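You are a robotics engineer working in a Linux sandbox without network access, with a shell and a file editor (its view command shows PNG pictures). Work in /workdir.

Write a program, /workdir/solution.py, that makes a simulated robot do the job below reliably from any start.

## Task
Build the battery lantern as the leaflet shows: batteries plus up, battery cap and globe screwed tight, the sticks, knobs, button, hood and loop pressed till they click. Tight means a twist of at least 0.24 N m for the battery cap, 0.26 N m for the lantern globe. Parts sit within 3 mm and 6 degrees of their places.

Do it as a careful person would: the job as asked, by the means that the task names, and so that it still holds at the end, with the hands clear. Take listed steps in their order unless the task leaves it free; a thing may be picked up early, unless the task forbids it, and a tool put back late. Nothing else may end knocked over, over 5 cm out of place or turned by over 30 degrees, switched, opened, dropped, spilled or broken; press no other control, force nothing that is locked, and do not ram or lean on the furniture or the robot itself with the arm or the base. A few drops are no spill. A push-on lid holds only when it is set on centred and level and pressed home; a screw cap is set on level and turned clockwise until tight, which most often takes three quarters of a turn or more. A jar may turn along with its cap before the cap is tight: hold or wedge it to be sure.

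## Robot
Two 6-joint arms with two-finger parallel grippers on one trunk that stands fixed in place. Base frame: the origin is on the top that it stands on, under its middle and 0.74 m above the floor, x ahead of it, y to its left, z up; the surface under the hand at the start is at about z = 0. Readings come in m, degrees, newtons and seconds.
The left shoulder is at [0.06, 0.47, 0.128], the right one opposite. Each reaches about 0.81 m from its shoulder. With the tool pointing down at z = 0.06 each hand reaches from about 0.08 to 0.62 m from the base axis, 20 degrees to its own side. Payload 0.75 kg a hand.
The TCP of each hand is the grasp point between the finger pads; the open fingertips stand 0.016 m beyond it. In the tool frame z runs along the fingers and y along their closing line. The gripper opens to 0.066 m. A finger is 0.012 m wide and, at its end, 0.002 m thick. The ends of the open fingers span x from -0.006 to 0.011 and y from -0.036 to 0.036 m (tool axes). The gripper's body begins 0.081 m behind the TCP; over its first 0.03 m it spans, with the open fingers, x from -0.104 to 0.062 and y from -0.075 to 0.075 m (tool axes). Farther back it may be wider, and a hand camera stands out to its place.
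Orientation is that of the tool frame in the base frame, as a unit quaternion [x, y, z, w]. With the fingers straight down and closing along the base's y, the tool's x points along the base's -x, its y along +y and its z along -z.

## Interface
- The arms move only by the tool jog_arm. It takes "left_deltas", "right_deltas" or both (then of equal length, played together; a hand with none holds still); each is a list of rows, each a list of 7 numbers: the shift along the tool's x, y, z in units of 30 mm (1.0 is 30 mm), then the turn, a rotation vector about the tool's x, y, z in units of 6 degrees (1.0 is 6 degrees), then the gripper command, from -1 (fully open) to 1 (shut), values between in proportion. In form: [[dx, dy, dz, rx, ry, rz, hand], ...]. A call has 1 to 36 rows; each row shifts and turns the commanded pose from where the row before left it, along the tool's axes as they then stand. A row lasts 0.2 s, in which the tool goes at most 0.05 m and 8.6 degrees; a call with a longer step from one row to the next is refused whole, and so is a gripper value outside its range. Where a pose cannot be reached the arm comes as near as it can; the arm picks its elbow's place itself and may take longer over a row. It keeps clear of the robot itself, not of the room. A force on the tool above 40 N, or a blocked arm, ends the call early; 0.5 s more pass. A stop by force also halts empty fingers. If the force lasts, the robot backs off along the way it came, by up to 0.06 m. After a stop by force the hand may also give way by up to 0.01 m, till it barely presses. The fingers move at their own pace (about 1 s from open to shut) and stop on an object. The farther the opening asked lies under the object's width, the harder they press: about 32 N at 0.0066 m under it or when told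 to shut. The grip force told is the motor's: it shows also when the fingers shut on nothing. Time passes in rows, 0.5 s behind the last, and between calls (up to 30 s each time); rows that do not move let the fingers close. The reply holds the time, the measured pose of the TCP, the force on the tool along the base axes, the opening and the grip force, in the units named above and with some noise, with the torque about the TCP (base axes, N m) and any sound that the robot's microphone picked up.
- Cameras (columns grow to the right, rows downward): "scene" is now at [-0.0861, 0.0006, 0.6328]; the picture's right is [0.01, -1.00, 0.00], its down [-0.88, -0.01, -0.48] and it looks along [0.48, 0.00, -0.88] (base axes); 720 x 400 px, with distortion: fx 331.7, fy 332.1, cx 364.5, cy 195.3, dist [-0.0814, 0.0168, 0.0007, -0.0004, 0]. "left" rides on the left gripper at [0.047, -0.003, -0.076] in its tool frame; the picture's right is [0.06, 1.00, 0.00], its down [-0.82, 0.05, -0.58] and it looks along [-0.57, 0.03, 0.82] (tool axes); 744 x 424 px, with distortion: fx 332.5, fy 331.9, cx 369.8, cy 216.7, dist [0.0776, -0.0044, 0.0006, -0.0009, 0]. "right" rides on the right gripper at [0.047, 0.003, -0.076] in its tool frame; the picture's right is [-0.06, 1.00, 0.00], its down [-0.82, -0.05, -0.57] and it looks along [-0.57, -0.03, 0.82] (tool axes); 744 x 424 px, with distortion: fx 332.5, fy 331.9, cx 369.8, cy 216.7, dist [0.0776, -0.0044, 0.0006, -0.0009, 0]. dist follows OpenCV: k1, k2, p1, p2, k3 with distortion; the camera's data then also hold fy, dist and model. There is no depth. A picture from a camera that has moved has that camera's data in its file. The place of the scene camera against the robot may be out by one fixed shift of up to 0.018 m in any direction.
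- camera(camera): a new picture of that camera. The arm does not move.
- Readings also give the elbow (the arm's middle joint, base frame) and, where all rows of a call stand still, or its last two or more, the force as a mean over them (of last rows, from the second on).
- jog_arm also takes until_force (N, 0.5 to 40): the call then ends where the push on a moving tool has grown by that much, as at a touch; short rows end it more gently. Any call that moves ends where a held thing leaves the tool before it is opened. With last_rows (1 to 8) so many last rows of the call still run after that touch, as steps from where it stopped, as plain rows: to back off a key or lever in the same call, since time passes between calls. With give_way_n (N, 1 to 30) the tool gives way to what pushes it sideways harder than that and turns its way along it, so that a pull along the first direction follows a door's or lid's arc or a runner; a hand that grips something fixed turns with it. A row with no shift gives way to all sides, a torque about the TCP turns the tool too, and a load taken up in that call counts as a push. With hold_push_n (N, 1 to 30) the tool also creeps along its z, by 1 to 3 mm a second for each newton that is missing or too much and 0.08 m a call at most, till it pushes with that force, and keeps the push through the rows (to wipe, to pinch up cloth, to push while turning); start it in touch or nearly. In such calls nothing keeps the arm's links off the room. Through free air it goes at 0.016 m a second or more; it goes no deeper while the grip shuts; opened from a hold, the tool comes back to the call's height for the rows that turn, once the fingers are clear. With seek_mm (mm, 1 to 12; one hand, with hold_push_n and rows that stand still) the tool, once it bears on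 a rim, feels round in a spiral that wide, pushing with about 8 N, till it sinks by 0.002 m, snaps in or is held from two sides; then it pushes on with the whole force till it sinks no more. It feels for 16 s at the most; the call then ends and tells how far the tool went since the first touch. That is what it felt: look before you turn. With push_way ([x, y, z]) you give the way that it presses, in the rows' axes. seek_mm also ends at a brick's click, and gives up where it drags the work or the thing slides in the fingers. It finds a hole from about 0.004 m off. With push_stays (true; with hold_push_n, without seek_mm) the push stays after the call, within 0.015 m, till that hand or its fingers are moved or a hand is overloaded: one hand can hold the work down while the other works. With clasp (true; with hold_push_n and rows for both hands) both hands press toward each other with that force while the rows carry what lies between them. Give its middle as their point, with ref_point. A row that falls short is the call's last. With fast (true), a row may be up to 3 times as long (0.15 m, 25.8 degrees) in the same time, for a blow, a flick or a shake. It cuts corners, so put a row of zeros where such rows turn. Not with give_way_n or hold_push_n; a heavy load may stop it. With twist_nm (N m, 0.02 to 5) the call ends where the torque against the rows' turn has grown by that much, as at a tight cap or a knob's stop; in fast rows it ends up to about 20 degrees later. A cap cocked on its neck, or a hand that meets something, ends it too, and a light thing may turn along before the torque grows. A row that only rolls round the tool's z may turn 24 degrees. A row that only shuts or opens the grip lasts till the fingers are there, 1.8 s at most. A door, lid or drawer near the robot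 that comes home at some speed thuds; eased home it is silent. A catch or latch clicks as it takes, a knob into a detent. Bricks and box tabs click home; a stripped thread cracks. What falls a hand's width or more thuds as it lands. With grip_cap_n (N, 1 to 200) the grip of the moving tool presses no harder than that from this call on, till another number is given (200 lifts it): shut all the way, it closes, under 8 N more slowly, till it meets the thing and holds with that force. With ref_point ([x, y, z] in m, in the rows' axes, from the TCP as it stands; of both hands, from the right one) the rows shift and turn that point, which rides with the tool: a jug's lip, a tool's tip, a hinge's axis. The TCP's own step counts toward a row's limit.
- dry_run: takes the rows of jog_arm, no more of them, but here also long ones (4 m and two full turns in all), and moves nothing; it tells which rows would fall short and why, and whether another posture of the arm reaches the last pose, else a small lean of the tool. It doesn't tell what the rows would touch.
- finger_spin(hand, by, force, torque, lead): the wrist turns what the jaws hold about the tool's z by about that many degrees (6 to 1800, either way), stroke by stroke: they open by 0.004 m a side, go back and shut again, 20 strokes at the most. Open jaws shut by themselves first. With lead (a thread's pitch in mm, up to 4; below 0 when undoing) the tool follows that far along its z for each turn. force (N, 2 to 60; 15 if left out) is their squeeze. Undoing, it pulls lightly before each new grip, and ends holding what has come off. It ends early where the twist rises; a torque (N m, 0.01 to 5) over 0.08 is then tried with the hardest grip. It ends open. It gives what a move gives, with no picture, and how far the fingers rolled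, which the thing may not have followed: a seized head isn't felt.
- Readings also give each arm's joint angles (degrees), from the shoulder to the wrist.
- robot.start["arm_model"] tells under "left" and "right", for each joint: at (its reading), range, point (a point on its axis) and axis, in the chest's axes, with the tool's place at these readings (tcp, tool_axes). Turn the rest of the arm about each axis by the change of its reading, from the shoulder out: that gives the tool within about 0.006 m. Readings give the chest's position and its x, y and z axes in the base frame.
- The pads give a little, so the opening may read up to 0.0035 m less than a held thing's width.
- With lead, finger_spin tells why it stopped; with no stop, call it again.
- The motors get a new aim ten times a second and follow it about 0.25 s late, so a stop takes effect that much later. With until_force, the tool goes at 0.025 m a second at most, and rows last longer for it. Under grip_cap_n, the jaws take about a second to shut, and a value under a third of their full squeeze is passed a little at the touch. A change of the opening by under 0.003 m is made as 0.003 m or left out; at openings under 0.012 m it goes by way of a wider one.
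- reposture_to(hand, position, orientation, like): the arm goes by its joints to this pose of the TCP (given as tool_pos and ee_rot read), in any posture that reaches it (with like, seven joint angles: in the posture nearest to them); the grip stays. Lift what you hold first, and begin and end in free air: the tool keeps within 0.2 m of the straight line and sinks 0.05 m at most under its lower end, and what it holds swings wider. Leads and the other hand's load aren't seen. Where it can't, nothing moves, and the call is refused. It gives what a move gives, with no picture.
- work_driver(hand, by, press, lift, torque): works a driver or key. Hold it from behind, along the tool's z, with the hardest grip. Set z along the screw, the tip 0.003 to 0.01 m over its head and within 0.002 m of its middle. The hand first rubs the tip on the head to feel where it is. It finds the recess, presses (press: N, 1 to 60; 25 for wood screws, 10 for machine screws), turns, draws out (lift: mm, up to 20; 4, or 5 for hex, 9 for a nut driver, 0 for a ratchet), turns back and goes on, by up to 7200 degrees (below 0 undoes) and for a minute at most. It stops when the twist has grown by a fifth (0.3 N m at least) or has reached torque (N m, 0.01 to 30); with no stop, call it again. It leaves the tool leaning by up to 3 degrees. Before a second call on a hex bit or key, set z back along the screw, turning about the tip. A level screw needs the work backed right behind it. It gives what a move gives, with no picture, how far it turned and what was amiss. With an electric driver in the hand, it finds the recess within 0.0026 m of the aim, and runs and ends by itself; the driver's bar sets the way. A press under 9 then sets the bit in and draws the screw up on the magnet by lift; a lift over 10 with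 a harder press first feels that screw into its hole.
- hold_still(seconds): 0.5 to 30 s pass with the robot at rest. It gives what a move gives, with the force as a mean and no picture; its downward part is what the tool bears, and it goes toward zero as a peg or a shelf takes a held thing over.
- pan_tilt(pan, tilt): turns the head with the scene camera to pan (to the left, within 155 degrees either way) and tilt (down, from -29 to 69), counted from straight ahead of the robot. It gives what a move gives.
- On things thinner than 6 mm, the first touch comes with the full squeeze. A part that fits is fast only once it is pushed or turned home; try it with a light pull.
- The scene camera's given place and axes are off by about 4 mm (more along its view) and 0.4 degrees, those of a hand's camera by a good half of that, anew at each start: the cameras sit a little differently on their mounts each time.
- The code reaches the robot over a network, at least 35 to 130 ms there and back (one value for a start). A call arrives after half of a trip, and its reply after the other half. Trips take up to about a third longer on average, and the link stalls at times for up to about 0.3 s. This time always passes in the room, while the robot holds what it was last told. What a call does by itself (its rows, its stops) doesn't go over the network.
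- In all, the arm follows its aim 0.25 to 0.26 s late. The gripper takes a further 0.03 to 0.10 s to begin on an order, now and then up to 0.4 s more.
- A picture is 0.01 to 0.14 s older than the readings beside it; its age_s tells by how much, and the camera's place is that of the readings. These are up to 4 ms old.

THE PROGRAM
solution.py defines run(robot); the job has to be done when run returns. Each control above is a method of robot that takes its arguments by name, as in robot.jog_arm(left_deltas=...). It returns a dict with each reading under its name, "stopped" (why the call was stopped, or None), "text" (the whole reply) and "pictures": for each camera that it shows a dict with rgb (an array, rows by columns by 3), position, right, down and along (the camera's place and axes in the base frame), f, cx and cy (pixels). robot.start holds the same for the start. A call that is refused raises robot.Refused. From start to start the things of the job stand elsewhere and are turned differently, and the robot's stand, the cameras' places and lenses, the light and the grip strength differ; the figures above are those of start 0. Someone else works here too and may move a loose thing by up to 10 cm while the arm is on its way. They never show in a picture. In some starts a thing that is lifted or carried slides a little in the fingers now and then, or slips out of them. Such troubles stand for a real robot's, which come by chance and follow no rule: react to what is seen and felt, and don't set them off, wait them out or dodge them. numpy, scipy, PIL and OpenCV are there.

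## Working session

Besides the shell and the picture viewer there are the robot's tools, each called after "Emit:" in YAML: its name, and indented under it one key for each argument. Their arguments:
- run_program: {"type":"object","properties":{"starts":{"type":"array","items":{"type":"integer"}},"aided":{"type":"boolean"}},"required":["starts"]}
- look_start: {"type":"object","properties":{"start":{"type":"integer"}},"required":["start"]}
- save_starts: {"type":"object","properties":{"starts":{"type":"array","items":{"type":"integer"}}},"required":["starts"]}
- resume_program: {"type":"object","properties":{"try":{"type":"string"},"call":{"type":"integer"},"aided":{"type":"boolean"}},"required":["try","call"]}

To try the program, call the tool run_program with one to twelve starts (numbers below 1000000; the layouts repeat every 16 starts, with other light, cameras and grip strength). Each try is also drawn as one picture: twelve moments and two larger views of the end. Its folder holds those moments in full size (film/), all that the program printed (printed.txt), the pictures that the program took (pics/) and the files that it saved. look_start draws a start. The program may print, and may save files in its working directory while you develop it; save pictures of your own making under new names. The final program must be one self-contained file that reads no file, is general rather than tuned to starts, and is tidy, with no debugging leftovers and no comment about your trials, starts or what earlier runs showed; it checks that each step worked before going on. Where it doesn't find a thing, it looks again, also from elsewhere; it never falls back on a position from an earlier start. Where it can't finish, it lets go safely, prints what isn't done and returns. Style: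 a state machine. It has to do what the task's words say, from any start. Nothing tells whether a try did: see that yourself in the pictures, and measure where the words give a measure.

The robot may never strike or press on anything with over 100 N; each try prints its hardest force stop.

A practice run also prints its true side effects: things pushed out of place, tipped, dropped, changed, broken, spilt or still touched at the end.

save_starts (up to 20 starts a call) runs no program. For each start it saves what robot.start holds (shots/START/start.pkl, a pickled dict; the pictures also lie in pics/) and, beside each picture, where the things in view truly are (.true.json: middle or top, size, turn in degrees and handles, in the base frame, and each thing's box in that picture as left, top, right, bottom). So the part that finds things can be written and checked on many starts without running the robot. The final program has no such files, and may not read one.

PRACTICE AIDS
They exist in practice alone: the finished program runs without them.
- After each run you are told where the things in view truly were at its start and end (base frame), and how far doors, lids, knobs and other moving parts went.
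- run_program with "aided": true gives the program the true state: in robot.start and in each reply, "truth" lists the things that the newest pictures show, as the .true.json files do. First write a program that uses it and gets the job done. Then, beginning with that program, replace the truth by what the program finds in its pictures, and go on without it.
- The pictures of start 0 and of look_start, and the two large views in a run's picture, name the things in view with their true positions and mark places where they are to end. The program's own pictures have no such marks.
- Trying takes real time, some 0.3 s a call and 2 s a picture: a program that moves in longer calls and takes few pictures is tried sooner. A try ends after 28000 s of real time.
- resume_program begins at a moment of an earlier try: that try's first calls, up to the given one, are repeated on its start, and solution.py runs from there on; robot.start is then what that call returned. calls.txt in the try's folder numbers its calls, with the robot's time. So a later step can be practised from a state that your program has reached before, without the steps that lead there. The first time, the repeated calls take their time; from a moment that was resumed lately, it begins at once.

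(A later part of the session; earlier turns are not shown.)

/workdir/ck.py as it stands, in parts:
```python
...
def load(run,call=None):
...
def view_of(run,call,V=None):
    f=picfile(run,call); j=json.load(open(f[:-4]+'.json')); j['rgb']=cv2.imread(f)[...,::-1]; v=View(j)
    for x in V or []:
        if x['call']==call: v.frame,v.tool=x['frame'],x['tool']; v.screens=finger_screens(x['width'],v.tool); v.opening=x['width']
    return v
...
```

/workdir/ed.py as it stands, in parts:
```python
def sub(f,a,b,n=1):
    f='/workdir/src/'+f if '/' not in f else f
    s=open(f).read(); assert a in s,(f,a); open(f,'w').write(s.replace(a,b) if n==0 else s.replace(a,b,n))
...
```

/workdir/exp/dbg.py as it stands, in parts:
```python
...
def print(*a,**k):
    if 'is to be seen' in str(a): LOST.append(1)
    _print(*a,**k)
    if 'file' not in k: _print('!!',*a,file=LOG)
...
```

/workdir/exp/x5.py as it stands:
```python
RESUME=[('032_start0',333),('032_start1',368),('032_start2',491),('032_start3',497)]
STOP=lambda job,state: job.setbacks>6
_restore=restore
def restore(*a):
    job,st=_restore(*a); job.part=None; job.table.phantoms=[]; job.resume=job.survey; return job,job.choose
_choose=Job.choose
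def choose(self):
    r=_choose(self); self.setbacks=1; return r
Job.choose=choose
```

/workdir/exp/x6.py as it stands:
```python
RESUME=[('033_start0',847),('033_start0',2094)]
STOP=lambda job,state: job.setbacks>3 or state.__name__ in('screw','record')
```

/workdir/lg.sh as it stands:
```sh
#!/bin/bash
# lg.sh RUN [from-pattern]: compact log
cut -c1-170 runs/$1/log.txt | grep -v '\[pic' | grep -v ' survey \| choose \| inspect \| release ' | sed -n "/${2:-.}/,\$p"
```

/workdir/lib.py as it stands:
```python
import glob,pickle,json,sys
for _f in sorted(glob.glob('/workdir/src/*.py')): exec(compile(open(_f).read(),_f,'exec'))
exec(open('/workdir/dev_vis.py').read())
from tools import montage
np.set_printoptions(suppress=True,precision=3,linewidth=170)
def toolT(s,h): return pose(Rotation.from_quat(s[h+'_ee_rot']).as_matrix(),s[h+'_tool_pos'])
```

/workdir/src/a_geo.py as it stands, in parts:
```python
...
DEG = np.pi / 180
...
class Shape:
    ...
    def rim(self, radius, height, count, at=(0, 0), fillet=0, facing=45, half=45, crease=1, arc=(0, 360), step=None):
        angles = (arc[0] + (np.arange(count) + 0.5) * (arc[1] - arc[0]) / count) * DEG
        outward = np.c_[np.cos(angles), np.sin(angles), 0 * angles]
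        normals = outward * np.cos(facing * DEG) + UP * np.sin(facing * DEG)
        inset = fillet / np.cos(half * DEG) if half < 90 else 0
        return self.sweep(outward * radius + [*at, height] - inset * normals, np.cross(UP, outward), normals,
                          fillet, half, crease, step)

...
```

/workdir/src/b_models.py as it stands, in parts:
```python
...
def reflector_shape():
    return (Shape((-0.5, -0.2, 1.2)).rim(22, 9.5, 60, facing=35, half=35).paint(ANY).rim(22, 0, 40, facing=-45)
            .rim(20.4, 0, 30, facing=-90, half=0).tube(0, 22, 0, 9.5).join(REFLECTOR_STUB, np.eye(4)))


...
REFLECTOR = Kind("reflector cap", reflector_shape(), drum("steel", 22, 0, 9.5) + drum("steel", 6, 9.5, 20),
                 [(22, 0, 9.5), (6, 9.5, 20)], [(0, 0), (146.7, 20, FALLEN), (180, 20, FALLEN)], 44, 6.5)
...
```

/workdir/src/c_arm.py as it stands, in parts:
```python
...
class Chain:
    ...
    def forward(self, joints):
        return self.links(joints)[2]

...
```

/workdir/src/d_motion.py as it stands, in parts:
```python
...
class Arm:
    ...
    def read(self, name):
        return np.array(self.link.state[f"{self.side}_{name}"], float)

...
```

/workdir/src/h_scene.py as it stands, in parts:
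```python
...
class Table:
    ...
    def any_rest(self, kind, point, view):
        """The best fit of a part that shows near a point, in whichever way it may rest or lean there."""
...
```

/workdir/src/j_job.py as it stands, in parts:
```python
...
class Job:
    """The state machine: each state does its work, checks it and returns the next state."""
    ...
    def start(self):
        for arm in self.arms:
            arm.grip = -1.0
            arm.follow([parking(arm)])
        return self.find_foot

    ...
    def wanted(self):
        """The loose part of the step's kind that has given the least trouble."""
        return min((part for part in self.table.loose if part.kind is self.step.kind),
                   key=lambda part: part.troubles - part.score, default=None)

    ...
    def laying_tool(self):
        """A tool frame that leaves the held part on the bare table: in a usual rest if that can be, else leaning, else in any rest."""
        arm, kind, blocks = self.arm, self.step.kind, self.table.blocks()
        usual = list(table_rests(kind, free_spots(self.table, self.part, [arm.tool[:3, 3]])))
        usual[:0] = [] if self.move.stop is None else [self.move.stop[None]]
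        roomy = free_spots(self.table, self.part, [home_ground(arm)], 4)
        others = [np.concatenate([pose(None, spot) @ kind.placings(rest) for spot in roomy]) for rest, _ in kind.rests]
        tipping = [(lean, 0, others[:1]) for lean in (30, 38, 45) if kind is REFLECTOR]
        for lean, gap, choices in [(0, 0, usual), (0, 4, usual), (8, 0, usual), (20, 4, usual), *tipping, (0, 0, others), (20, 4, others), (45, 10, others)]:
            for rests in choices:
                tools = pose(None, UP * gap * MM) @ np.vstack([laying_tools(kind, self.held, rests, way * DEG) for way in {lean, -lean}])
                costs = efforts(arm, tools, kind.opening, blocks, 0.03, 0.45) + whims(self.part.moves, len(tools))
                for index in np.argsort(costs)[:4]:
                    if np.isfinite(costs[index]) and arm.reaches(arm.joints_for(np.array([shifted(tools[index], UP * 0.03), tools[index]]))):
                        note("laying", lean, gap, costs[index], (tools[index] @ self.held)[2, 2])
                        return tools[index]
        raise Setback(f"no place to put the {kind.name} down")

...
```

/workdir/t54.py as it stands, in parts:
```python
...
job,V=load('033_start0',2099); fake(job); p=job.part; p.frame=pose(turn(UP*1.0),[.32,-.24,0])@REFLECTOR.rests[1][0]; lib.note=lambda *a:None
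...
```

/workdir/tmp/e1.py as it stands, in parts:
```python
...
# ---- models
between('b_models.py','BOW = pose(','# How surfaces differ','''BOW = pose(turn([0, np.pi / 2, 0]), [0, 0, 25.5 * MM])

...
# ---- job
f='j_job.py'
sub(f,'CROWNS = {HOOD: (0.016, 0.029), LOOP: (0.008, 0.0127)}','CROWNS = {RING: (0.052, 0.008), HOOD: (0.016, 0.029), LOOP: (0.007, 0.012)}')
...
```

```bash
cd /workdir && sed -n '/^class Shape/,/^def hidden/p' src/a_geo.py | head -95
```

```text
class Shape:
    """Edges to look for and solids that hide them.

    An edge is a row of circles swept along a curve: its silhouette counts while the surface normal lies within
    `half` degrees of the middle normal, and otherwise it may show as a crease. Inside is to the left of the curve.
    """

    def __init__(self, tint=ANY):
        self.rows = np.zeros((0, 18))
        self.solids = []
        self.tint = tint

    def paint(self, tint):
        self.tint = tint
        return self

    def sweep(self, centres, tangents, normals, radius, half, crease, step=None):
        count = len(centres)
        fixed = [radius * MM, np.cos(half * DEG), crease, *self.tint, *(self.tint if step is None else step)]
        rows = np.c_[centres * MM, np.broadcast_to(tangents, (count, 3)), np.broadcast_to(normals, (count, 3)),
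                     np.tile(fixed, (count, 1))]
        self.rows = np.vstack([self.rows, rows])
        return self

    def rim(self, radius, height, count, at=(0, 0), fillet=0, facing=45, half=45, crease=1, arc=(0, 360), step=None):
        angles = (arc[0] + (np.arange(count) + 0.5) * (arc[1] - arc[0]) / count) * DEG
        outward = np.c_[np.cos(angles), np.sin(angles), 0 * angles]
        normals = outward * np.cos(facing * DEG) + UP * np.sin(facing * DEG)
        inset = fillet / np.cos(half * DEG) if half < 90 else 0
        return self.sweep(outward * radius + [*at, height] - inset * normals, np.cross(UP, outward), normals,
                          fillet, half, crease, step)

    def edge(self, start, end, count, normal=(0, 0, 1), fillet=0, half=45, crease=1, step=None):
        start, end, normal = np.array(start, float), np.array(end, float), unit(np.array(normal, float))
        centres = start + ((np.arange(count) + 0.5) / count)[:, None] * (end - start)
        return self.sweep(centres - fillet / np.cos(half * DEG) * normal, unit(end - start), normal,
                          fillet, half, crease, step)

    def wall(self, radius, low, high, count, at=(0, 0), normal=(1, 0, 0), half=180):
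        centres = np.c_[np.tile(at, (count, 1)), low + (np.arange(count) + 0.5) / count * (high - low)]
        return self.sweep(centres, UP, unit(np.array(normal, float)), radius, half, 0)

    def tube(self, inner, outer, low, high, at=(0, 0), skin=0.4):
        sizes = [inner + skin if inner else 0, outer - skin, low + skin, high - skin, *at]
        self.solids.append((np.eye(4), "tube", np.array(sizes) * MM))
        return self

    def hull(self, corners, skin=0.4):
        planes = np.unique(ConvexHull(np.array(corners, float) * MM).equations.round(6), axis=0)
        planes[:, 3] += skin * MM
        self.solids.append((np.eye(4), "hull", planes))
        return self

    def join(self, other, frame=np.eye(4), edges=True):
        if edges:
            rows, back = other.rows, frame[:3, :3].T
            moved = np.c_[apply(frame, rows[:, :3]), rows[:, 3:6] @ back, rows[:, 6:9] @ back, rows[:, 9:]]
            self.rows = np.vstack([self.rows, moved])
        self.solids += other.placed(frame)
        return self

    def placed(self, frame):
        return [(frame @ local, kind, sizes) for local, kind, sizes in self.solids]

    def outline(self, eye):
        """Points, directions, weights and colour steps of all edges as they show from a place."""
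        rows = self.rows
        centres, tangents, normals, radii = rows[:, :3], rows[:, 3:6], rows[:, 6:9], rows[:, 9:10]
        sight = eye - centres
        sight = sight - tangents * (sight * tangents).sum(1, keepdims=True)
        sine = np.clip(radii / np.linalg.norm(sight, axis=1, keepdims=True), 0, 1)
        sight = unit(sight)
        aside = np.cross(tangents, sight) * np.sqrt(1 - sine ** 2)
        sides = [sine * sight + aside, sine * sight - aside]
        shows = [((side * normals).sum(1) >= rows[:, 10]) & (sine[:, 0] < 1) for side in sides]
        crease = rows[:, 11] * (~shows[0] & ~shows[1] & ((sight * normals).sum(1) > 0))
        return (np.vstack([centres + radii * way for way in (*sides, normals)]),
                np.vstack([tangents, -tangents, tangents]), np.r_[shows[0], shows[1], crease],
                np.vstack([rows[:, 12:15], rows[:, 12:15], rows[:, 15:18]]))


def hidden(points, eye, solids):
```

```bash
cd /workdir && cat > tmp/p.py <<'EOF'
from ed import *
sub('b_models.py','.rim(20.4, 0, 30, facing=-90, half=0)','.rim(20.4, 0, 80, facing=-90, half=0)')
sub('j_job.py','tipping = [(lean, 0, others[:1]) for lean in (30, 38, 45) if kind is REFLECTOR]','tipping = [(lean, gap, others[:1]) for lean, gap in ((30, 0), (40, 0), (50, 8), (54, 27)) if kind is REFLECTOR]')
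EOF
PYTHONPATH=. python tmp/p.py; python t54.py | cut -c1-150 | tail -7; cat > t57.py <<'EOF'
import lib,ck,time
from ck import *
lib.note=lambda *a:None
for r,cs in (('038_start0',[2099,2126,2153,2184,2186]),('037_start0',[2127,2137,2140]),('036_start0',[2127,2130,2303,2316])):
    CK,V=pickle.load(open(f'runs/{r}/ck.pkl','rb'))
    for c in cs:
        pc=max(v['call'] for v in V if v['call']<=c); job,V=load(r,pc-1); view=view_of(r,pc,V); p=job.wanted() or job.part
        f=job.table.any_rest(REFLECTOR,p.middle,view); print(r,pc,round(f.quality,2),f.count,f.frame[2,2].round(2),f.frame[:3,3])
EOF
python t57.py; python build.py exp/dbg.py exp/x5.py exp/x6.py
```

```text
2099 [ 0.31 -0.2   0.01] -1.0 [('r', -135, 73), ('r', -135, 73), ('r', -135, 73), ('r', -135, 73), ('r', -135, 73), ('r', -135, 73)] 1.0
    ('laying', 54, 27, np.float64(13.67740806294465), np.float64(0.587785252292473)) [  11.   43.   89.   59.  108. -140.] 0.1
2135 [0.07 0.01 0.01] -0.99 [] 1.6
2190 [0.41 0.09 0.01] -1.0 [('l', -135, 82), ('l', -135, 83), ('l', -135, 83), ('l', -150, 87), ('l', -150, 87), ('l', -150, 87)] 1.7
    ('laying', 54, 27, np.float64(13.809317502111494), np.float64(0.5877852522924731)) [ -82.   27.  124.   66.   93. -153.] 0.1
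[('r', -115, 60), ('r', -125, 64), ('r', -135, 69), ('r', -150, 76), ('r', -165, 85), ('r', 150, 88)]
('laying', 50, 8, np.float64(7.870196416349336), np.float64(0.6427876096865394))
038_start0 2099 0.71 139 -1.0 [ 0.314 -0.2    0.019]
038_start0 2126 0.97 120 -1.0 [ 0.286 -0.277  0.022]
038_start0 2153 0.86 141 -0.95 [ 0.284 -0.196  0.022]
038_start0 2184 0.69 147 -0.84 [ 0.279 -0.286  0.022]
038_start0 2184 0.69 147 -0.84 [ 0.279 -0.286  0.022]
037_start0 2127 0.73 140 -0.84 [ 0.421 -0.277  0.017]
037_start0 2137 0.66 146 -0.84 [ 0.423 -0.281  0.018]
037_start0 2140 0.67 145 -0.83 [ 0.424 -0.279  0.015]
036_start0 2127 0.36 61 -0.84 [ 0.067 -0.106  0.019]
036_start0 2130 0.49 145 -0.9 [ 0.104 -0.091  0.014]
036_start0 2303 0.37 159 -0.83 [ 0.082 -0.098  0.018]
036_start0 2316 0.62 150 -1.0 [ 0.093 -0.082  0.022]
```

Emit:
resume_program:
  try: "033_start0"
  call: 2094

```text
start 0: the program ran to its end; ended at 5163 s after 84 calls; force stops 0; side effects: none; picture: runs/039_start0/film.png
truly, at the start (base frame, m): battery middle [0.265, 0.136, 0.025], turned -92.0 degrees; battery middle [0.117, 0.061, 0.025], turned 13.0 degrees; battery middle [0.287, 0.203, 0.025], turned -106.0 degrees; seal ring middle [0.407, -0.18, 0.004], turned -34.0 degrees; reflector cap middle [0.273, -0.155, 0.01], turned -167.0 degrees; battery cap middle [0.121, -0.089, 0.023], turned -106.0 degrees; led stick middle [0.407, 0.268, 0.044], turned -90.0 degrees; led stick middle [0.407, 0.22, 0.044], turned -90.0 degrees; led stick middle [0.407, 0.172, 0.044], turned -90.0 degrees; lantern globe middle [0.189, 0.02, 0.028], turned -8.0 degrees; lantern hood middle [0.329, -0.369, 0.019], turned 7.0 degrees; carry loop middle [0.088, 0.31, 0.006], turned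 2.0 degrees; black knob middle [0.153, 0.135, 0.008], turned 168.0 degrees; red button middle [0.344, 0.369, 0.008], turned -72.0 degrees; white knob middle [0.334, 0.102, 0.008], turned 27.0 degrees; lantern foot middle [0.315, -0.03, 0.03], turned -90.0 degrees
truly, at the end (base frame, m): seal ring middle [0.332, -0.03, 0.079], turned -120.0 degrees; reflector cap middle [0.332, -0.03, 0.152], turned 117.0 degrees; battery cap middle [0.331, -0.03, 0.069], turned 165.0 degrees; led stick middle [0.328, -0.042, 0.116], turned -112.0 degrees; led stick middle [0.322, -0.021, 0.117], turned -89.0 degrees; led stick middle [0.344, -0.026, 0.118], turned -102.0 degrees; lantern globe middle [0.189, 0.02, 0.028], turned -8.0 degrees; lantern hood middle [0.371, -0.135, 0.019], turned -11.0 degrees; carry loop middle [0.088, 0.31, 0.006], turned 2.0 degrees; black knob middle [0.275, -0.003, 0.028], turned -44.0 degrees; red button middle [0.275, -0.031, 0.028], turned -111.0 degrees; white knob middle [0.276, -0.059, 0.028], turned 163.0 degrees; lantern foot middle [0.315, -0.03, 0.03], turned -89.0 degrees; lantern leaflet middle [0.573, 0.037, 0.133], turned -90.0 degrees; insert leaflet middle [0.564, 0.77, 0.133], turned -90.0 degrees
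truly, parts that move: brown kit box left back ear turns from 90 (shut) to 0 (open) degrees: 0 at the start, 0 to 0 on the way, 0 at the end; brown kit box left side turns from 90 (shut) to 0 (open) degrees: -0 at the start, -0 to -0 on the way, -0 at the end
```

```bash
cd /workdir && for r in 039; do ./lg.sh ${r}_start0 | grep -v "      v \|dry_run\|^   confirm\|hunt\|at grasp\|width" | cut -c1-120 | head -70; echo; done
```

```text
   resumed 033_start0 2094 5030.0 5030.0
   other 0.69 143 -0.84
   other 0.79 143 -0.84
   mark 0.23 26 -0.92
2099 t=5039 cpu=9 plan reflector cap
   plan right pitch -135.0 cost 69.15 at [ 0.31 -0.2   0.01] False [ 0.32 -0.24  0.  ]
2100 t=5039 cpu=10 take reflector cap
   hover 0.71 141 [-0.1  0.5 -0.5 -0.2  0.  -6.8] [ 313.16 -203.43   19.95]
   mark 0.12 26 -0.92
2111 t=5061 cpu=11 review reflector cap
   held 0.73 127 [-1.3 -0.6  1.9  2.5  1.4 -2. ] 0.0425
2112 t=5061 cpu=11 put_down reflector cap
   laying 0 0 0.17 -0.84
   put down [-0.1 -0.5 -1.8 -0.1 -0.  -0. ] [ 0.28 -0.2   0.01]
   other 0.99 120 -1.0
   other 0.99 120 -1.0
   mark 0.32 26 -1.0
2126 t=5081 cpu=20 plan reflector cap
   plan right pitch -135.0 cost 81.32 at [ 0.28 -0.2   0.01] False [ 0.32 -0.24  0.  ]
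2127 t=5081 cpu=22 take reflector cap
   hover 0.65 133 [ 0.   0.1 -0.6  0.   0.1  0.1] [ 277.71 -202.12   21.39]
   mark 0.0054 26 -0.97
2136 t=5101 cpu=23 review reflector cap
   held 0.56 132 [-0.7  0.   0.8  0.8 -2.8 -1. ] 0.0427
2137 t=5101 cpu=23 put_down reflector cap
   laying 54 27 11.64 0.59
   put down [ 0.6 -0.2 -1.   0.2 -0.2 -0.1] [ 0.38 -0.24  0.01]
   other 0.92 99 1.0
   other 0.92 99 1.0
   mark 0.94 26 0.96
2151 t=5126 cpu=29 plan reflector cap
   plan right pitch -0.0 cost 3.67 at [ 0.39 -0.26  0.01] False None
2152 t=5126 cpu=30 take reflector cap
   hover 0.86 100 [-0.   0.2 -0.7 -0.1 -0.  -0. ] [ 393.66 -254.92   -1.3 ]
   mark 0.88 26 0.94
2163 t=5144 cpu=30 review reflector cap
   held 0.82 91 [ 0.5 -0.  -0.4  0.2  0.4 -0.2] 0.0427
2164 t=5144 cpu=30 aim reflector cap
   held 0.69 91 [ 0.1 -0.  -0.1 -0.   0.1  0. ] 0.0427
   seat 0.57 387 [ 1.  -0.2 -0.1 -0.1  0.1 -0. ] [0.15 0.13 0.24]
2166 t=5149 cpu=31 insert reflector cap
   over seat [-0.1  0.1 12.7 -0.1  0.  -0.3] [-0.02 -0.08  0.33  0.07 -0.02 -0.03]
   set on False [ 0.3  0.2  1.2  0.3 -0.3  0.2] [-1.5  0.1  2.8]
2176 t=5162 cpu=31 examine reflector cap
   seat 0.62 310 [ 1.2 -0.3 -0.  -0.2  0.3 -0. ] [0.17 0.15 0.25]
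   measured 0.93 97 [ 0.9  0.3  0.9  1.9 -4.2  0.3]
2178 t=5162 cpu=31 record reflector cap
```

```bash
cd /workdir && ./lg.sh 033_start0 "^1992 " | sed -n '1,/^2099 /p' | grep -v "dry_run\|^   confirm\|   other\|at grasp\|width\|      v \|hover\|plan" | cut -c1-140
```

```text
1992 t=4867 cpu=1985 review led stick
   held 0.71 71 [ 0.1 -0.4 -0.1  0.2  0.   0. ] 0.0106
1993 t=4867 cpu=1985 aim led stick
   held 0.73 72 [-0.1  0.1  0.2 -0.5 -1.1 -0.9] 0.0106
   seat 0.74 192 [ 1.  -0.6  0.3 -0.1 -0.   0.1] [0.08 0.14 0.24]
1996 t=4873 cpu=1987 insert led stick
   over seat [ 0.4  0.5 14.7  0.1 -0.1 -0.1] [-0.81  1.09  0.96  0.67 -0.43 -0.53]
   set on False [ 0.4 -1.   6.3 -0.3 -0.2 -0.4] [-0.6 -2.2  3.8]
2003 t=4881 cpu=1987 push led stick
   push 7 [-0.5  0.4  4.3  0.1  0.1 -0.2] [-0.1 -0.5  8.1]
   >> 2005 jog_arm heard: snap
   push 12 [-0.5  1.  -0.4  0.5  0.3 -0.2] [ 0.1 -0.5 12. ]
   eased 1.2 -0.37 [-1.1  0.5 10.5]
2008 t=4889 cpu=1987 examine led stick
   seat 0.61 151 [ 1.2 -0.4  0.3 -0.1 -0.   0. ] [0.1  0.17 0.26]
   measured 0.93 89 [-0.7  1.1  2.4 -0.5 -0.6  0. ]
2010 t=4890 cpu=1987 record led stick
2016 t=4900 cpu=1998 take led stick
2026 t=4920 cpu=1998 review led stick
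   held 0.79 71 [-0.3  0.4  0.2 -0.8 -0.8 -1.7] 0.0106
2027 t=4920 cpu=1998 aim led stick
   held 0.8 73 [-0.2  0.1  0.  -0.3 -1.3 -1. ] 0.0106
   seat 0.63 457 [ 1.  -0.2  0.3 -0.1  0.1  0.2] [0.07 0.07 0.19]
2031 t=4926 cpu=2000 insert led stick
   over seat [ 0.2  0.4 12.7  0.   0.2  0. ] [-0.84  1.    1.33  0.36 -0.6  -0.3 ]
   set on False [ 0.9 -0.3  5.6 -0.1 -0.1 -0.2] [ 1.3 -1.   7.2]
2039 t=4936 cpu=2000 push led stick
   push 7 [0.4 0.2 3.6 0.  0.1 0. ] [ 0.7 -0.6  9.7]
   >> 2041 jog_arm heard: snap
   push 12 [-0.   0.9 -0.5  0.3  0.3  0. ] [ 1.2 -3.3 14.8]
   eased 0.85 -0.52 [-0.2  0.2  9.2]
2044 t=4943 cpu=2000 examine led stick
   seat 0.62 509 [ 0.9  0.   0.2 -0.1  0.   0.1] [0.07 0.07 0.18]
   measured 0.97 89 [-0.5  0.5  1.9  0.5  0.7 -0.1]
2046 t=4945 cpu=2001 record led stick
2052 t=4956 cpu=2012 take led stick
2061 t=4974 cpu=2012 review led stick
   held 0.85 73 [-0.5 -0.6  0.4 -0.  -0.6 -1.3] 0.0106
2062 t=4974 cpu=2012 aim led stick
   held 0.44 74 [-0.   0.2  0.1 -0.6 -0.3 -0.7] 0.0106
2066 t=4985 cpu=2014 review led stick
   held 0.83 74 [-0.   0.4  0.2 -0.4 -0.1  0. ] 0.0106
2068 t=4992 cpu=2017 aim led stick
   held 0.54 74 [-0.   0.1 -0.1 -0.6 -0.3 -1. ] 0.0106
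   seat 0.68 214 [ 1.2 -0.1  0.2 -0.2 -0.1 -0. ] [0.13 0.11 0.22]
2070 t=5000 cpu=2019 insert led stick
   over seat [ 0.7 -1.9 16.2 -0.5 -0.3  0. ] [-0.77  1.59  1.13  0.72 -0.73 -0.26]
   set on False [ 0.1 -1.   5.  -0.3 -0.1 -0.3] [-0.4  1.2  1.9]
2087 t=5021 cpu=2019 push led stick
   push 7 [-0.4  0.2  3.   0.2  0.  -0.2] [ 0.6 -1.9 10.8]
   >> 2089 jog_arm heard: snap
   push 12 [-1.1  0.7 -1.   0.4  0.3 -0.2] [ 1.2 -3.  16.3]
   eased 1.21 -0.98 [ 0.2 -1.  12.4]
   >> 2091 jog_arm left hand out of reach, approached as far as the arm can: row 1 (row 1: the arm can't take that pose from this posture; s
   rebased [-0.02 -0.34  4.75 -0.05 -3.79 -0.28]
2092 t=5029 cpu=2020 examine led stick
   seat 0.39 324 [ 1.  -0.2  0.3 -0.2 -0.1  0.1] [0.11 0.09 0.22]
   measured 0.76 67 [-0.2 -0.   0.1  0.2  0.1  0. ]
2094 t=5030 cpu=2020 record led stick
```

```bash
cd /workdir && python - <<'EOF'
from ck import *
for c in (2003,2039,2070,2087,2092):
    job,V=load('033_start0',c); a=job.arm; print(c,job.state,a.side,(a.aim/DEG).round(0),(a.chain.crook/DEG).round(1),a.chain.forward(a.aim)[:3,3].round(3),round(np.arccos(-a.chain.forward(a.aim)[2,2])/DEG),(a.flaws/DEG).round(1))
EOF
grep -h ">> 2091" runs/033_start0/log.txt; grep -h "out of reach" runs/031_*/log.txt | cut -c1-200 | head
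```

```text
2003 push left [-59.  30.  59.  -1.  71.   0.] 11.2 [ 0.349 -0.023  0.175] 20 [ 0.1  0.4  0.1  0.7  0.1 -0.4 -0.5 -0.6 -1.3]
2039 push left [-62.  38.  44.   1.  89. -20.] 11.2 [ 0.33  -0.02   0.171] 9 [ 0.1  0.4  0.1  0.7  0.1 -0.4 -0.5 -0.6 -1.3]
2070 insert left [-63.  31.  54.   3.  74. -12.] 11.2 [ 0.333 -0.037  0.193] 21 [ 0.1  0.4  0.1  0.7  0.1 -0.4 -0.5 -0.6 -1.3]
2087 push left [-63.  31.  58.   3.  70. -12.] 11.2 [ 0.334 -0.037  0.17 ] 21 [ 0.1  0.4  0.1  0.7  0.1 -0.4 -0.5 -0.6 -1.3]
2092 examine left [-64.  32.  58.   4.  72. -13.] 11.2 [ 0.325 -0.038  0.167] 19 [ 0.1  0.4  0.1  0.7  0.1 -0.4 -0.5 -0.6 -1.3]
   >> 2091 jog_arm left hand out of reach, approached as far as the arm can: row 1 (row 1: the arm can't take that pose from this posture; short by 0.0 m and 3.0 degrees)
   >> 114 jog_arm left hand out of reach, approached as far as the arm can: row 1 (row 1: the arm would meet the robot's body; short by 0.006 m and 0.0 degrees)
   >> 115 jog_arm left hand out of reach, approached as far as the arm can: row 1 (row 1: the arm would meet the robot's body; short by 0.014 m and 1.0 degrees)
   >> 116 jog_arm left hand out of reach, approached as far as the arm can: row 1 (row 1: the arm would meet the robot's body; short by 0.014 m and 1.0 degrees)
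   >> 117 jog_arm left hand out of reach, approached as far as the arm can: row 1 (row 1: the arm would meet the robot's body; short by 0.014 m and 1.0 degrees)
   >> 130 jog_arm left hand out of reach, approached as far as the arm can: row 1 (row 1: the arm would meet the robot's body; short by 0.012 m and 1.0 degrees)
   >> 131 jog_arm left hand out of reach, approached as far as the arm can: row 1 (row 1: the arm would meet the robot's body; short by 0.014 m and 1.0 degrees)
   >> 132 jog_arm left hand out of reach, approached as far as the arm can: row 1 (row 1: the arm would meet the robot's body; short by 0.015 m and 1.0 degrees)
   >> 133 jog_arm left hand out of reach, approached as far as the arm can: row 1 (row 1: the arm would meet the robot's body; short by 0.015 m and 1.0 degrees)
   >> 144 jog_arm left hand out of reach, approached as far as the arm can: row 1 (row 1: the arm would meet the robot's body; short by 0.003 m and 0.0 degrees)
   >> 145 jog_arm left hand out of reach, approached as far as the arm can: row 1 (row 1: the arm would meet the robot's body; short by 0.004 m and 2.0 degrees)
```

```bash
cd /workdir && grep -E "^(208[5-9]|209[0-5]) " runs/033_start0/calls.txt | cut -c1-200; python - <<'EOF'
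from ck import *
CK,V=pickle.load(open('runs/033_start0/ck.pkl','rb'))
for v in V:
    if 2066<v['call']<2100: print(v['call'],v['side'],v['tool'][:3,3],v['width'])
EOF
grep -h "can't take that pose" runs/0[23]*/log.txt | grep jog_arm | cut -c1-200 | head
```

```text
2085 5018.5 s jog_arm
2086 5019.6 s jog_arm
2087 5020.8 s jog_arm
2088 5022.2 s jog_arm
2089 5023.4 s jog_arm
2090 5024.5 s jog_arm
2091 5026.8 s jog_arm
2092 5028.6 s jog_arm
2093 5030.0 s jog_arm
2094 5030.0 s camera
2095 5035.3 s jog_arm
2068 left [0.407 0.271 0.123] 0.0106
2070 left [ 0.33  -0.041  0.175] 0.0106
2094 left [ 0.325 -0.036  0.156] 0.0658
2099 right [ 0.32  -0.208  0.088] 0.0655
   >> 507 jog_arm left hand out of reach, approached as far as the arm can: row 1 (row 1: the arm can't take that pose from this posture; short by 0.0 m and 3.0 degrees)
   >> 2091 jog_arm left hand out of reach, approached as far as the arm can: row 1 (row 1: the arm can't take that pose from this posture; short by 0.0 m and 3.0 degrees)
```

```bash
cd /workdir && f=$(grep -l ">> 507 jog_arm left hand out of reach" runs/0[23]*/log.txt); echo $f; grep -B8 -A6 ">> 507 jog_arm left" $f | cut -c1-170; grep -c rebased runs/031_*/log.txt | tr '\n' ' '; grep -h -B2 rebased runs/031_*/log.txt | grep -v "^--" | cut -c1-140 | tail -40
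```

```text
runs/026_start42/log.txt
      v [ 0.2 -0.8  3.6] [ 0.8 -1.1  5.4]
   set on False [ 0.2 -0.8  6.6 -0.3 -0.1  0.2] [ 0.8 -1.1  5.4]
503 t=816 cpu=102 push led stick
   push 7 [-1.2  2.   4.1  0.4  0.2  0. ] [-0.4  1.2 11.5]
   >> 505 jog_arm heard: snap
   push 12 [-1.4  2.4  0.8  0.6  0.3  0. ] [ 0.  -1.2 16.9]
   eased [-1.3  2.8  0.9  0.8  0.3  0. ] [-0.5 -2.1  9.8]
506 t=820 cpu=102 release led stick
   >> 507 jog_arm left hand out of reach, approached as far as the arm can: row 1 (row 1: the arm can't take that pose from this posture; short by 0.0 m and 3.0 degrees)
508 t=824 cpu=102 verify led stick
   [pic 510 ]
   seat 0.64 803 [ 0.6  1.2 -0.4 -0.5  0.4  0.7] [0.05 0.06 0.16]
   measured 0.98 89 [ 0.  -0.4  2.8 -1.9 -0.4  0.7]
510 t=825 cpu=103 choose led stick
510 t=825 cpu=103 survey led stick
runs/031_start48/log.txt:0 runs/031_start49/log.txt:0 runs/031_start51/log.txt:1 runs/031_start52/log.txt:0 runs/031_start54/log.txt:0 runs/031_start56/log.txt:1 runs/031_start57/log.txt:0 runs/031_start58/log.txt:2 runs/031_start59/log.txt:2 runs/031_start60/log.txt:0 runs/031_start61/log.txt:0 runs/031_start63/log.txt:0    [pic 925 ]
   seat 0.66 284 [ 0.1  0.3 -0.1 -0.8 -0.2  0.1] [0.12 0.05 0.21]
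   rebased [ 0.25 -0.93  3.02  0.52 -1.79 -0.11]
      v [-0.2 -0.   5.2] [ 0.6  0.1 -0.7]
      v [-1.   0.2  2.8] [ 0.2  0.4 -0.4]
   rebased [ 0.35  0.49  0.48 -2.66 -0.52  1.67]
      v [ 0.8 -0.1  3.4] [ 1.3 -1.2 -0.8]
      v [ 0.5  0.8 -0.8] [ 0.5 -0.9 -0.2]
   rebased [ 0.26 -0.01  0.02 -1.67  0.7   2.77]
   plan left pitch 70.0 cost 11.33 at [0.17 0.02 0.01] True None
813 t=1401 cpu=159 take carry loop
   rebased [-0.22  0.62  1.01  2.54  0.07 -2.16]
   plan left pitch -20.0 cost 4.77 at [0.32 0.28 0.01] False None
140 t=233 cpu=31 take white knob
   rebased [ 0.36  0.15  0.69 -2.5  -0.73  2.  ]
   seat 0.62 170 [ 1.3 -0.1  0.3  0.2 -0.2 -0. ] [0.08 0.07 0.1 ]
182 t=288 cpu=35 insert white knob
   rebased [ 0.05  2.17 -3.14  0.74  2.1   0.16]
```

```bash
cd /workdir && cat > solution.py <<'EOF'
import numpy as np
from scipy.spatial.transform import Rotation
def show(r): print(r['t'],np.round(r['left_tool_pos'],4),np.round(r['left_joint angles'],1),r['left_force'],r['left_width'],[l for l in r['text'].split('\n') if 'reach' in l or 'heard' in l])
def run(robot):
    show(robot.start); g=1-0.0188/0.033
    r=robot.jog_arm(left_deltas=[[0]*6+[g]]); show(r)
    r=robot.hold_still(seconds=1); show(r)
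    up=Rotation.from_quat(r['left_ee_rot']).as_matrix()[2]
    for i in range(3):
        r=robot.jog_arm(left_deltas=[[*(up*0.2).tolist(),0,0,0,g]]*2); show(r)
EOF
```

```text
(no output)
```

Emit:
resume_program:
  try: "026_start42"
  call: 506

```text
start 42: the program ran to its end; ended at 826 s after 5 calls; force stops 0; side effects: none; picture: runs/040_start42/film.png
truly, at the start (base frame, m): battery middle [0.305, 0.268, 0.025], turned 59.0 degrees; battery middle [0.452, 0.312, 0.025], turned -142.0 degrees; battery middle [0.314, 0.099, 0.025], turned 112.0 degrees; seal ring middle [0.333, -0.279, 0.004], turned 21.0 degrees; reflector cap middle [0.418, -0.177, 0.01], turned 34.0 degrees; battery cap middle [0.11, 0.024, 0.023], turned 130.0 degrees; led stick middle [0.407, 0.268, 0.044], turned -90.0 degrees; led stick middle [0.407, 0.22, 0.044], turned -90.0 degrees; led stick middle [0.407, 0.172, 0.044], turned -90.0 degrees; lantern globe middle [0.297, -0.163, 0.028], turned 139.0 degrees; lantern hood middle [0.143, -0.231, 0.019], turned 11.0 degrees; carry loop middle [0.341, 0.047, 0.008], turned 69.0 degrees; black knob middle [0.45, 0.19, 0.008], turned -66.0 degrees; red button middle [0.232, 0.126, 0.008], turned -123.0 degrees; white knob middle [0.463, 0.068, 0.008], turned 8.0 degrees; lantern foot middle [0.315, -0.03, 0.03], turned -90.0 degrees
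truly, at the end (base frame, m): battery middle [0.323, -0.017, 0.045], turned 170.0 degrees; seal ring middle [0.331, -0.029, 0.079], turned 43.0 degrees; reflector cap middle [0.426, -0.236, 0.01], turned 35.0 degrees; battery cap middle [0.331, -0.03, 0.069], turned 113.0 degrees; led stick middle [0.407, 0.268, 0.044], turned -90.0 degrees; led stick middle [0.34, -0.036, 0.116], turned 55.0 degrees; led stick middle [0.333, -0.017, 0.116], turned -105.0 degrees; lantern globe middle [0.297, -0.163, 0.028], turned 139.0 degrees; lantern hood middle [0.143, -0.231, 0.019], turned 11.0 degrees; carry loop middle [0.341, 0.047, 0.008], turned 70.0 degrees; black knob middle [0.274, -0.003, 0.028], turned 66.0 degrees; red button middle [0.275, -0.031, 0.028], turned -153.0 degrees; white knob middle [0.275, -0.059, 0.028], turned 29.0 degrees; lantern foot middle [0.315, -0.03, 0.03], turned -89.0 degrees; lantern leaflet middle [0.609, 0.065, 0.133], turned -84.0 degrees; led driver middle [0.265, -0.725, 0.009], turned -78.0 degrees
819.9 [ 0.3377 -0.0281  0.1605] [ 58.7  38.1   0.   46.6   6.2  84.  159.6] [0.0, -1.4, 9.6] 0.0104 []
821.7 [ 0.3384 -0.0286  0.1606] [ 58.7  38.1   0.   46.6   6.2  83.7 159.6] [1.2, -0.3, 0.4] 0.0183 ["left hand out of reach, approached as far as the arm can: row 1 (row 1: the arm can't take that pose from this posture; short by 0.0 m and 3.0 degrees)"]
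823.3 [ 0.3384 -0.0285  0.1605] [ 58.7  38.1   0.   46.6   6.2  83.7 159.6] [1.6, -1.0, -0.2] 0.0183 []
824.3 [ 0.3365 -0.0252  0.1417] [ 58.7  37.3   0.   51.4   6.2  80.3 159.4] [1.3, -3.9, 0.8] 0.0183 []
825.3 [ 0.3354 -0.0231  0.1517] [ 58.7  37.3   0.   49.6   6.2  82.8 159.4] [-0.8, 1.8, -1.6] 0.0183 []
826.3 [ 0.3353 -0.0228  0.1649] [ 58.6  37.2   0.   47.2   6.2  85.  159.4] [-0.8, -0.1, -1.3] 0.0183 []
```

```bash
cd /workdir && grep -c reposture runs/03[1-9]_*/calls.txt | grep -v ":0"; python - <<'EOF'
from ck import *
for n in (0,3,5):
    st=pickle.load(open(f'/workdir/shots/{n}/start.pkl','rb')); job=Job(types.SimpleNamespace(start=st,Refused=Exception))
    for a in job.arms: print(a.side,(a.motors/DEG).round(1),a.read('joint angles'))
print(np.round(st['arm_model']['left']['axis'],2).tolist(),st['arm_model']['left']['range'])
EOF
grep -n "^505\|^506\|^504\|^503" runs/026_start42/calls.txt
```

```text
runs/031_start48/calls.txt:2
runs/031_start51/calls.txt:2
runs/031_start52/calls.txt:2
runs/031_start56/calls.txt:4
runs/031_start57/calls.txt:3
runs/031_start58/calls.txt:3
runs/031_start59/calls.txt:1
runs/031_start60/calls.txt:2
runs/031_start63/calls.txt:1
runs/033_start0/calls.txt:2
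left [-40.2   5.6  84.6  -0.1  91.  -39.8] [40.1  5.5  0.  84.6  0.1 91.  39.8]
right [53.1 21.8 61.8 -0.1 97.8 52.6] [53.1 21.8  0.  61.7  0.1 97.8 52.6]
left [-50.8  11.   77.4   0.   92.9 -50.6] [50.9 11.   0.  77.5  0.  92.8 50.6]
right [53.2 22.  61.4 -0.1 97.9 52.9] [53.2 21.9  0.  61.6  0.  97.8 52.8]
left [-50.2   7.2  76.   -0.   97.8 -49.9] [50.2  7.2  0.  76.   0.  97.9 49.8]
right [ 54.7  33.6  37.5  -0.  110.3  54.4] [ 54.7  33.7   0.   37.4   0.1 110.3  54.3]
[[0.0, 0.0, -1.0], [0.77, 0.64, 0.0], [0.0, 0.0, 0.0], [0.77, 0.64, 0.0], [-0.64, 0.76, -0.12], [0.77, 0.64, -0.0], [0.01, -0.01, 1.0]] [[-175.0, 175.0], [-104.0, 70.0], [0.0, 0.0], [2.0, 178.0], [-175.0, 175.0], [-105.0, 126.0], [-175.0, 175.0]]
503:503 816.1 s jog_arm
504:504 817.5 s jog_arm
505:505 818.7 s jog_arm
506:506 819.9 s jog_arm
```

```bash
cd /workdir && cat > solution.py <<'EOF'
import numpy as np
from scipy.spatial.transform import Rotation
def show(r): print(r['t'],np.round(r['left_tool_pos'],4),np.round(r['left_joint angles'],1),r['left_force'],r['left_width'],[l[60:] for l in r['text'].split('\n') if 'reach' in l or 'heard' in l])
def run(robot):
    show(robot.start); g=1-0.0188/0.033
    print(robot.dry_run(left_deltas=[[0]*6+[g]])['text'][:300])
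    r=robot.jog_arm(left_deltas=[[0]*6+[1]]*2); show(r)
    up=Rotation.from_quat(r['left_ee_rot']).as_matrix()[2]
    r=robot.jog_arm(left_deltas=[[*(up*0.01).tolist(),0,0,0,1]]); show(r)
    r=robot.jog_arm(left_deltas=[[*(up*0.01).tolist(),0,0,0,g]]*5); show(r)
    for i in range(2):
        r=robot.jog_arm(left_deltas=[[*(up*0.2).tolist(),0,0,0,g]]*2); show(r)
EOF
```

```text
(no output)
```

Emit:
resume_program:
  try: "026_start42"
  call: 506

```text
start 42: the program ran to its end; ended at 826 s after 6 calls; force stops 0; side effects: none; picture: runs/041_start42/film.png
truly, at the start (base frame, m): battery middle [0.305, 0.268, 0.025], turned 59.0 degrees; battery middle [0.452, 0.312, 0.025], turned -142.0 degrees; battery middle [0.314, 0.099, 0.025], turned 112.0 degrees; seal ring middle [0.333, -0.279, 0.004], turned 21.0 degrees; reflector cap middle [0.418, -0.177, 0.01], turned 34.0 degrees; battery cap middle [0.11, 0.024, 0.023], turned 130.0 degrees; led stick middle [0.407, 0.268, 0.044], turned -90.0 degrees; led stick middle [0.407, 0.22, 0.044], turned -90.0 degrees; led stick middle [0.407, 0.172, 0.044], turned -90.0 degrees; lantern globe middle [0.297, -0.163, 0.028], turned 139.0 degrees; lantern hood middle [0.143, -0.231, 0.019], turned 11.0 degrees; carry loop middle [0.341, 0.047, 0.008], turned 69.0 degrees; black knob middle [0.45, 0.19, 0.008], turned -66.0 degrees; red button middle [0.232, 0.126, 0.008], turned -123.0 degrees; white knob middle [0.463, 0.068, 0.008], turned 8.0 degrees; lantern foot middle [0.315, -0.03, 0.03], turned -90.0 degrees
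truly, at the end (base frame, m): seal ring middle [0.331, -0.029, 0.079], turned 43.0 degrees; reflector cap middle [0.426, -0.236, 0.01], turned 35.0 degrees; battery cap middle [0.331, -0.03, 0.069], turned 113.0 degrees; led stick middle [0.407, 0.268, 0.044], turned -90.0 degrees; led stick middle [0.34, -0.036, 0.116], turned 55.0 degrees; led stick middle [0.333, -0.017, 0.116], turned -105.0 degrees; lantern globe middle [0.297, -0.163, 0.028], turned 139.0 degrees; lantern hood middle [0.143, -0.231, 0.019], turned 11.0 degrees; carry loop middle [0.341, 0.047, 0.008], turned 70.0 degrees; black knob middle [0.274, -0.003, 0.028], turned 66.0 degrees; red button middle [0.275, -0.031, 0.028], turned -153.0 degrees; white knob middle [0.275, -0.059, 0.028], turned 29.0 degrees; lantern foot middle [0.315, -0.03, 0.03], turned -89.0 degrees; lantern leaflet middle [0.609, 0.065, 0.133], turned -84.0 degrees; led driver middle [0.265, -0.725, 0.009], turned -78.0 degrees; brown kit box left back ear middle [0.338, -0.86, 0.002], turned to 0.0 degrees (shut 90.0, open 0.0)
truly, parts that move: brown kit box left back ear turns from 90 (shut) to 0 (open) degrees: 0 at the start, 0 to 0 on the way, 0 at the end
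819.9 [ 0.3377 -0.0281  0.1605] [ 58.7  38.1   0.   46.6   6.2  84.  159.6] [0.0, -1.4, 9.6] 0.0104 []
every row is in reach
821.0 [ 0.3376 -0.028   0.1605] [ 58.7  38.1   0.   46.6   6.2  84.  159.6] [-0.4, 0.0, 10.2] 0.0104 []
821.8 [ 0.3376 -0.028   0.1605] [ 58.7  38.1   0.   46.6   6.2  84.  159.6] [-0.7, -1.2, 10.0] 0.0104 []
824.2 [ 0.3362 -0.0244  0.1462] [ 58.7  39.    0.   47.5   6.1  84.4 159.6] [-0.6, 1.8, -0.2] 0.0183 []
825.2 [ 0.3355 -0.0231  0.1537] [ 58.7  39.3   0.   45.3   6.   86.8 159.7] [-1.8, 3.3, -1.1] 0.0183 []
826.3 [ 0.3362 -0.024   0.1653] [ 58.7  40.3   0.   41.3   6.   89.9 159.9] [-1.7, 3.7, -1.1] 0.0183 []
```

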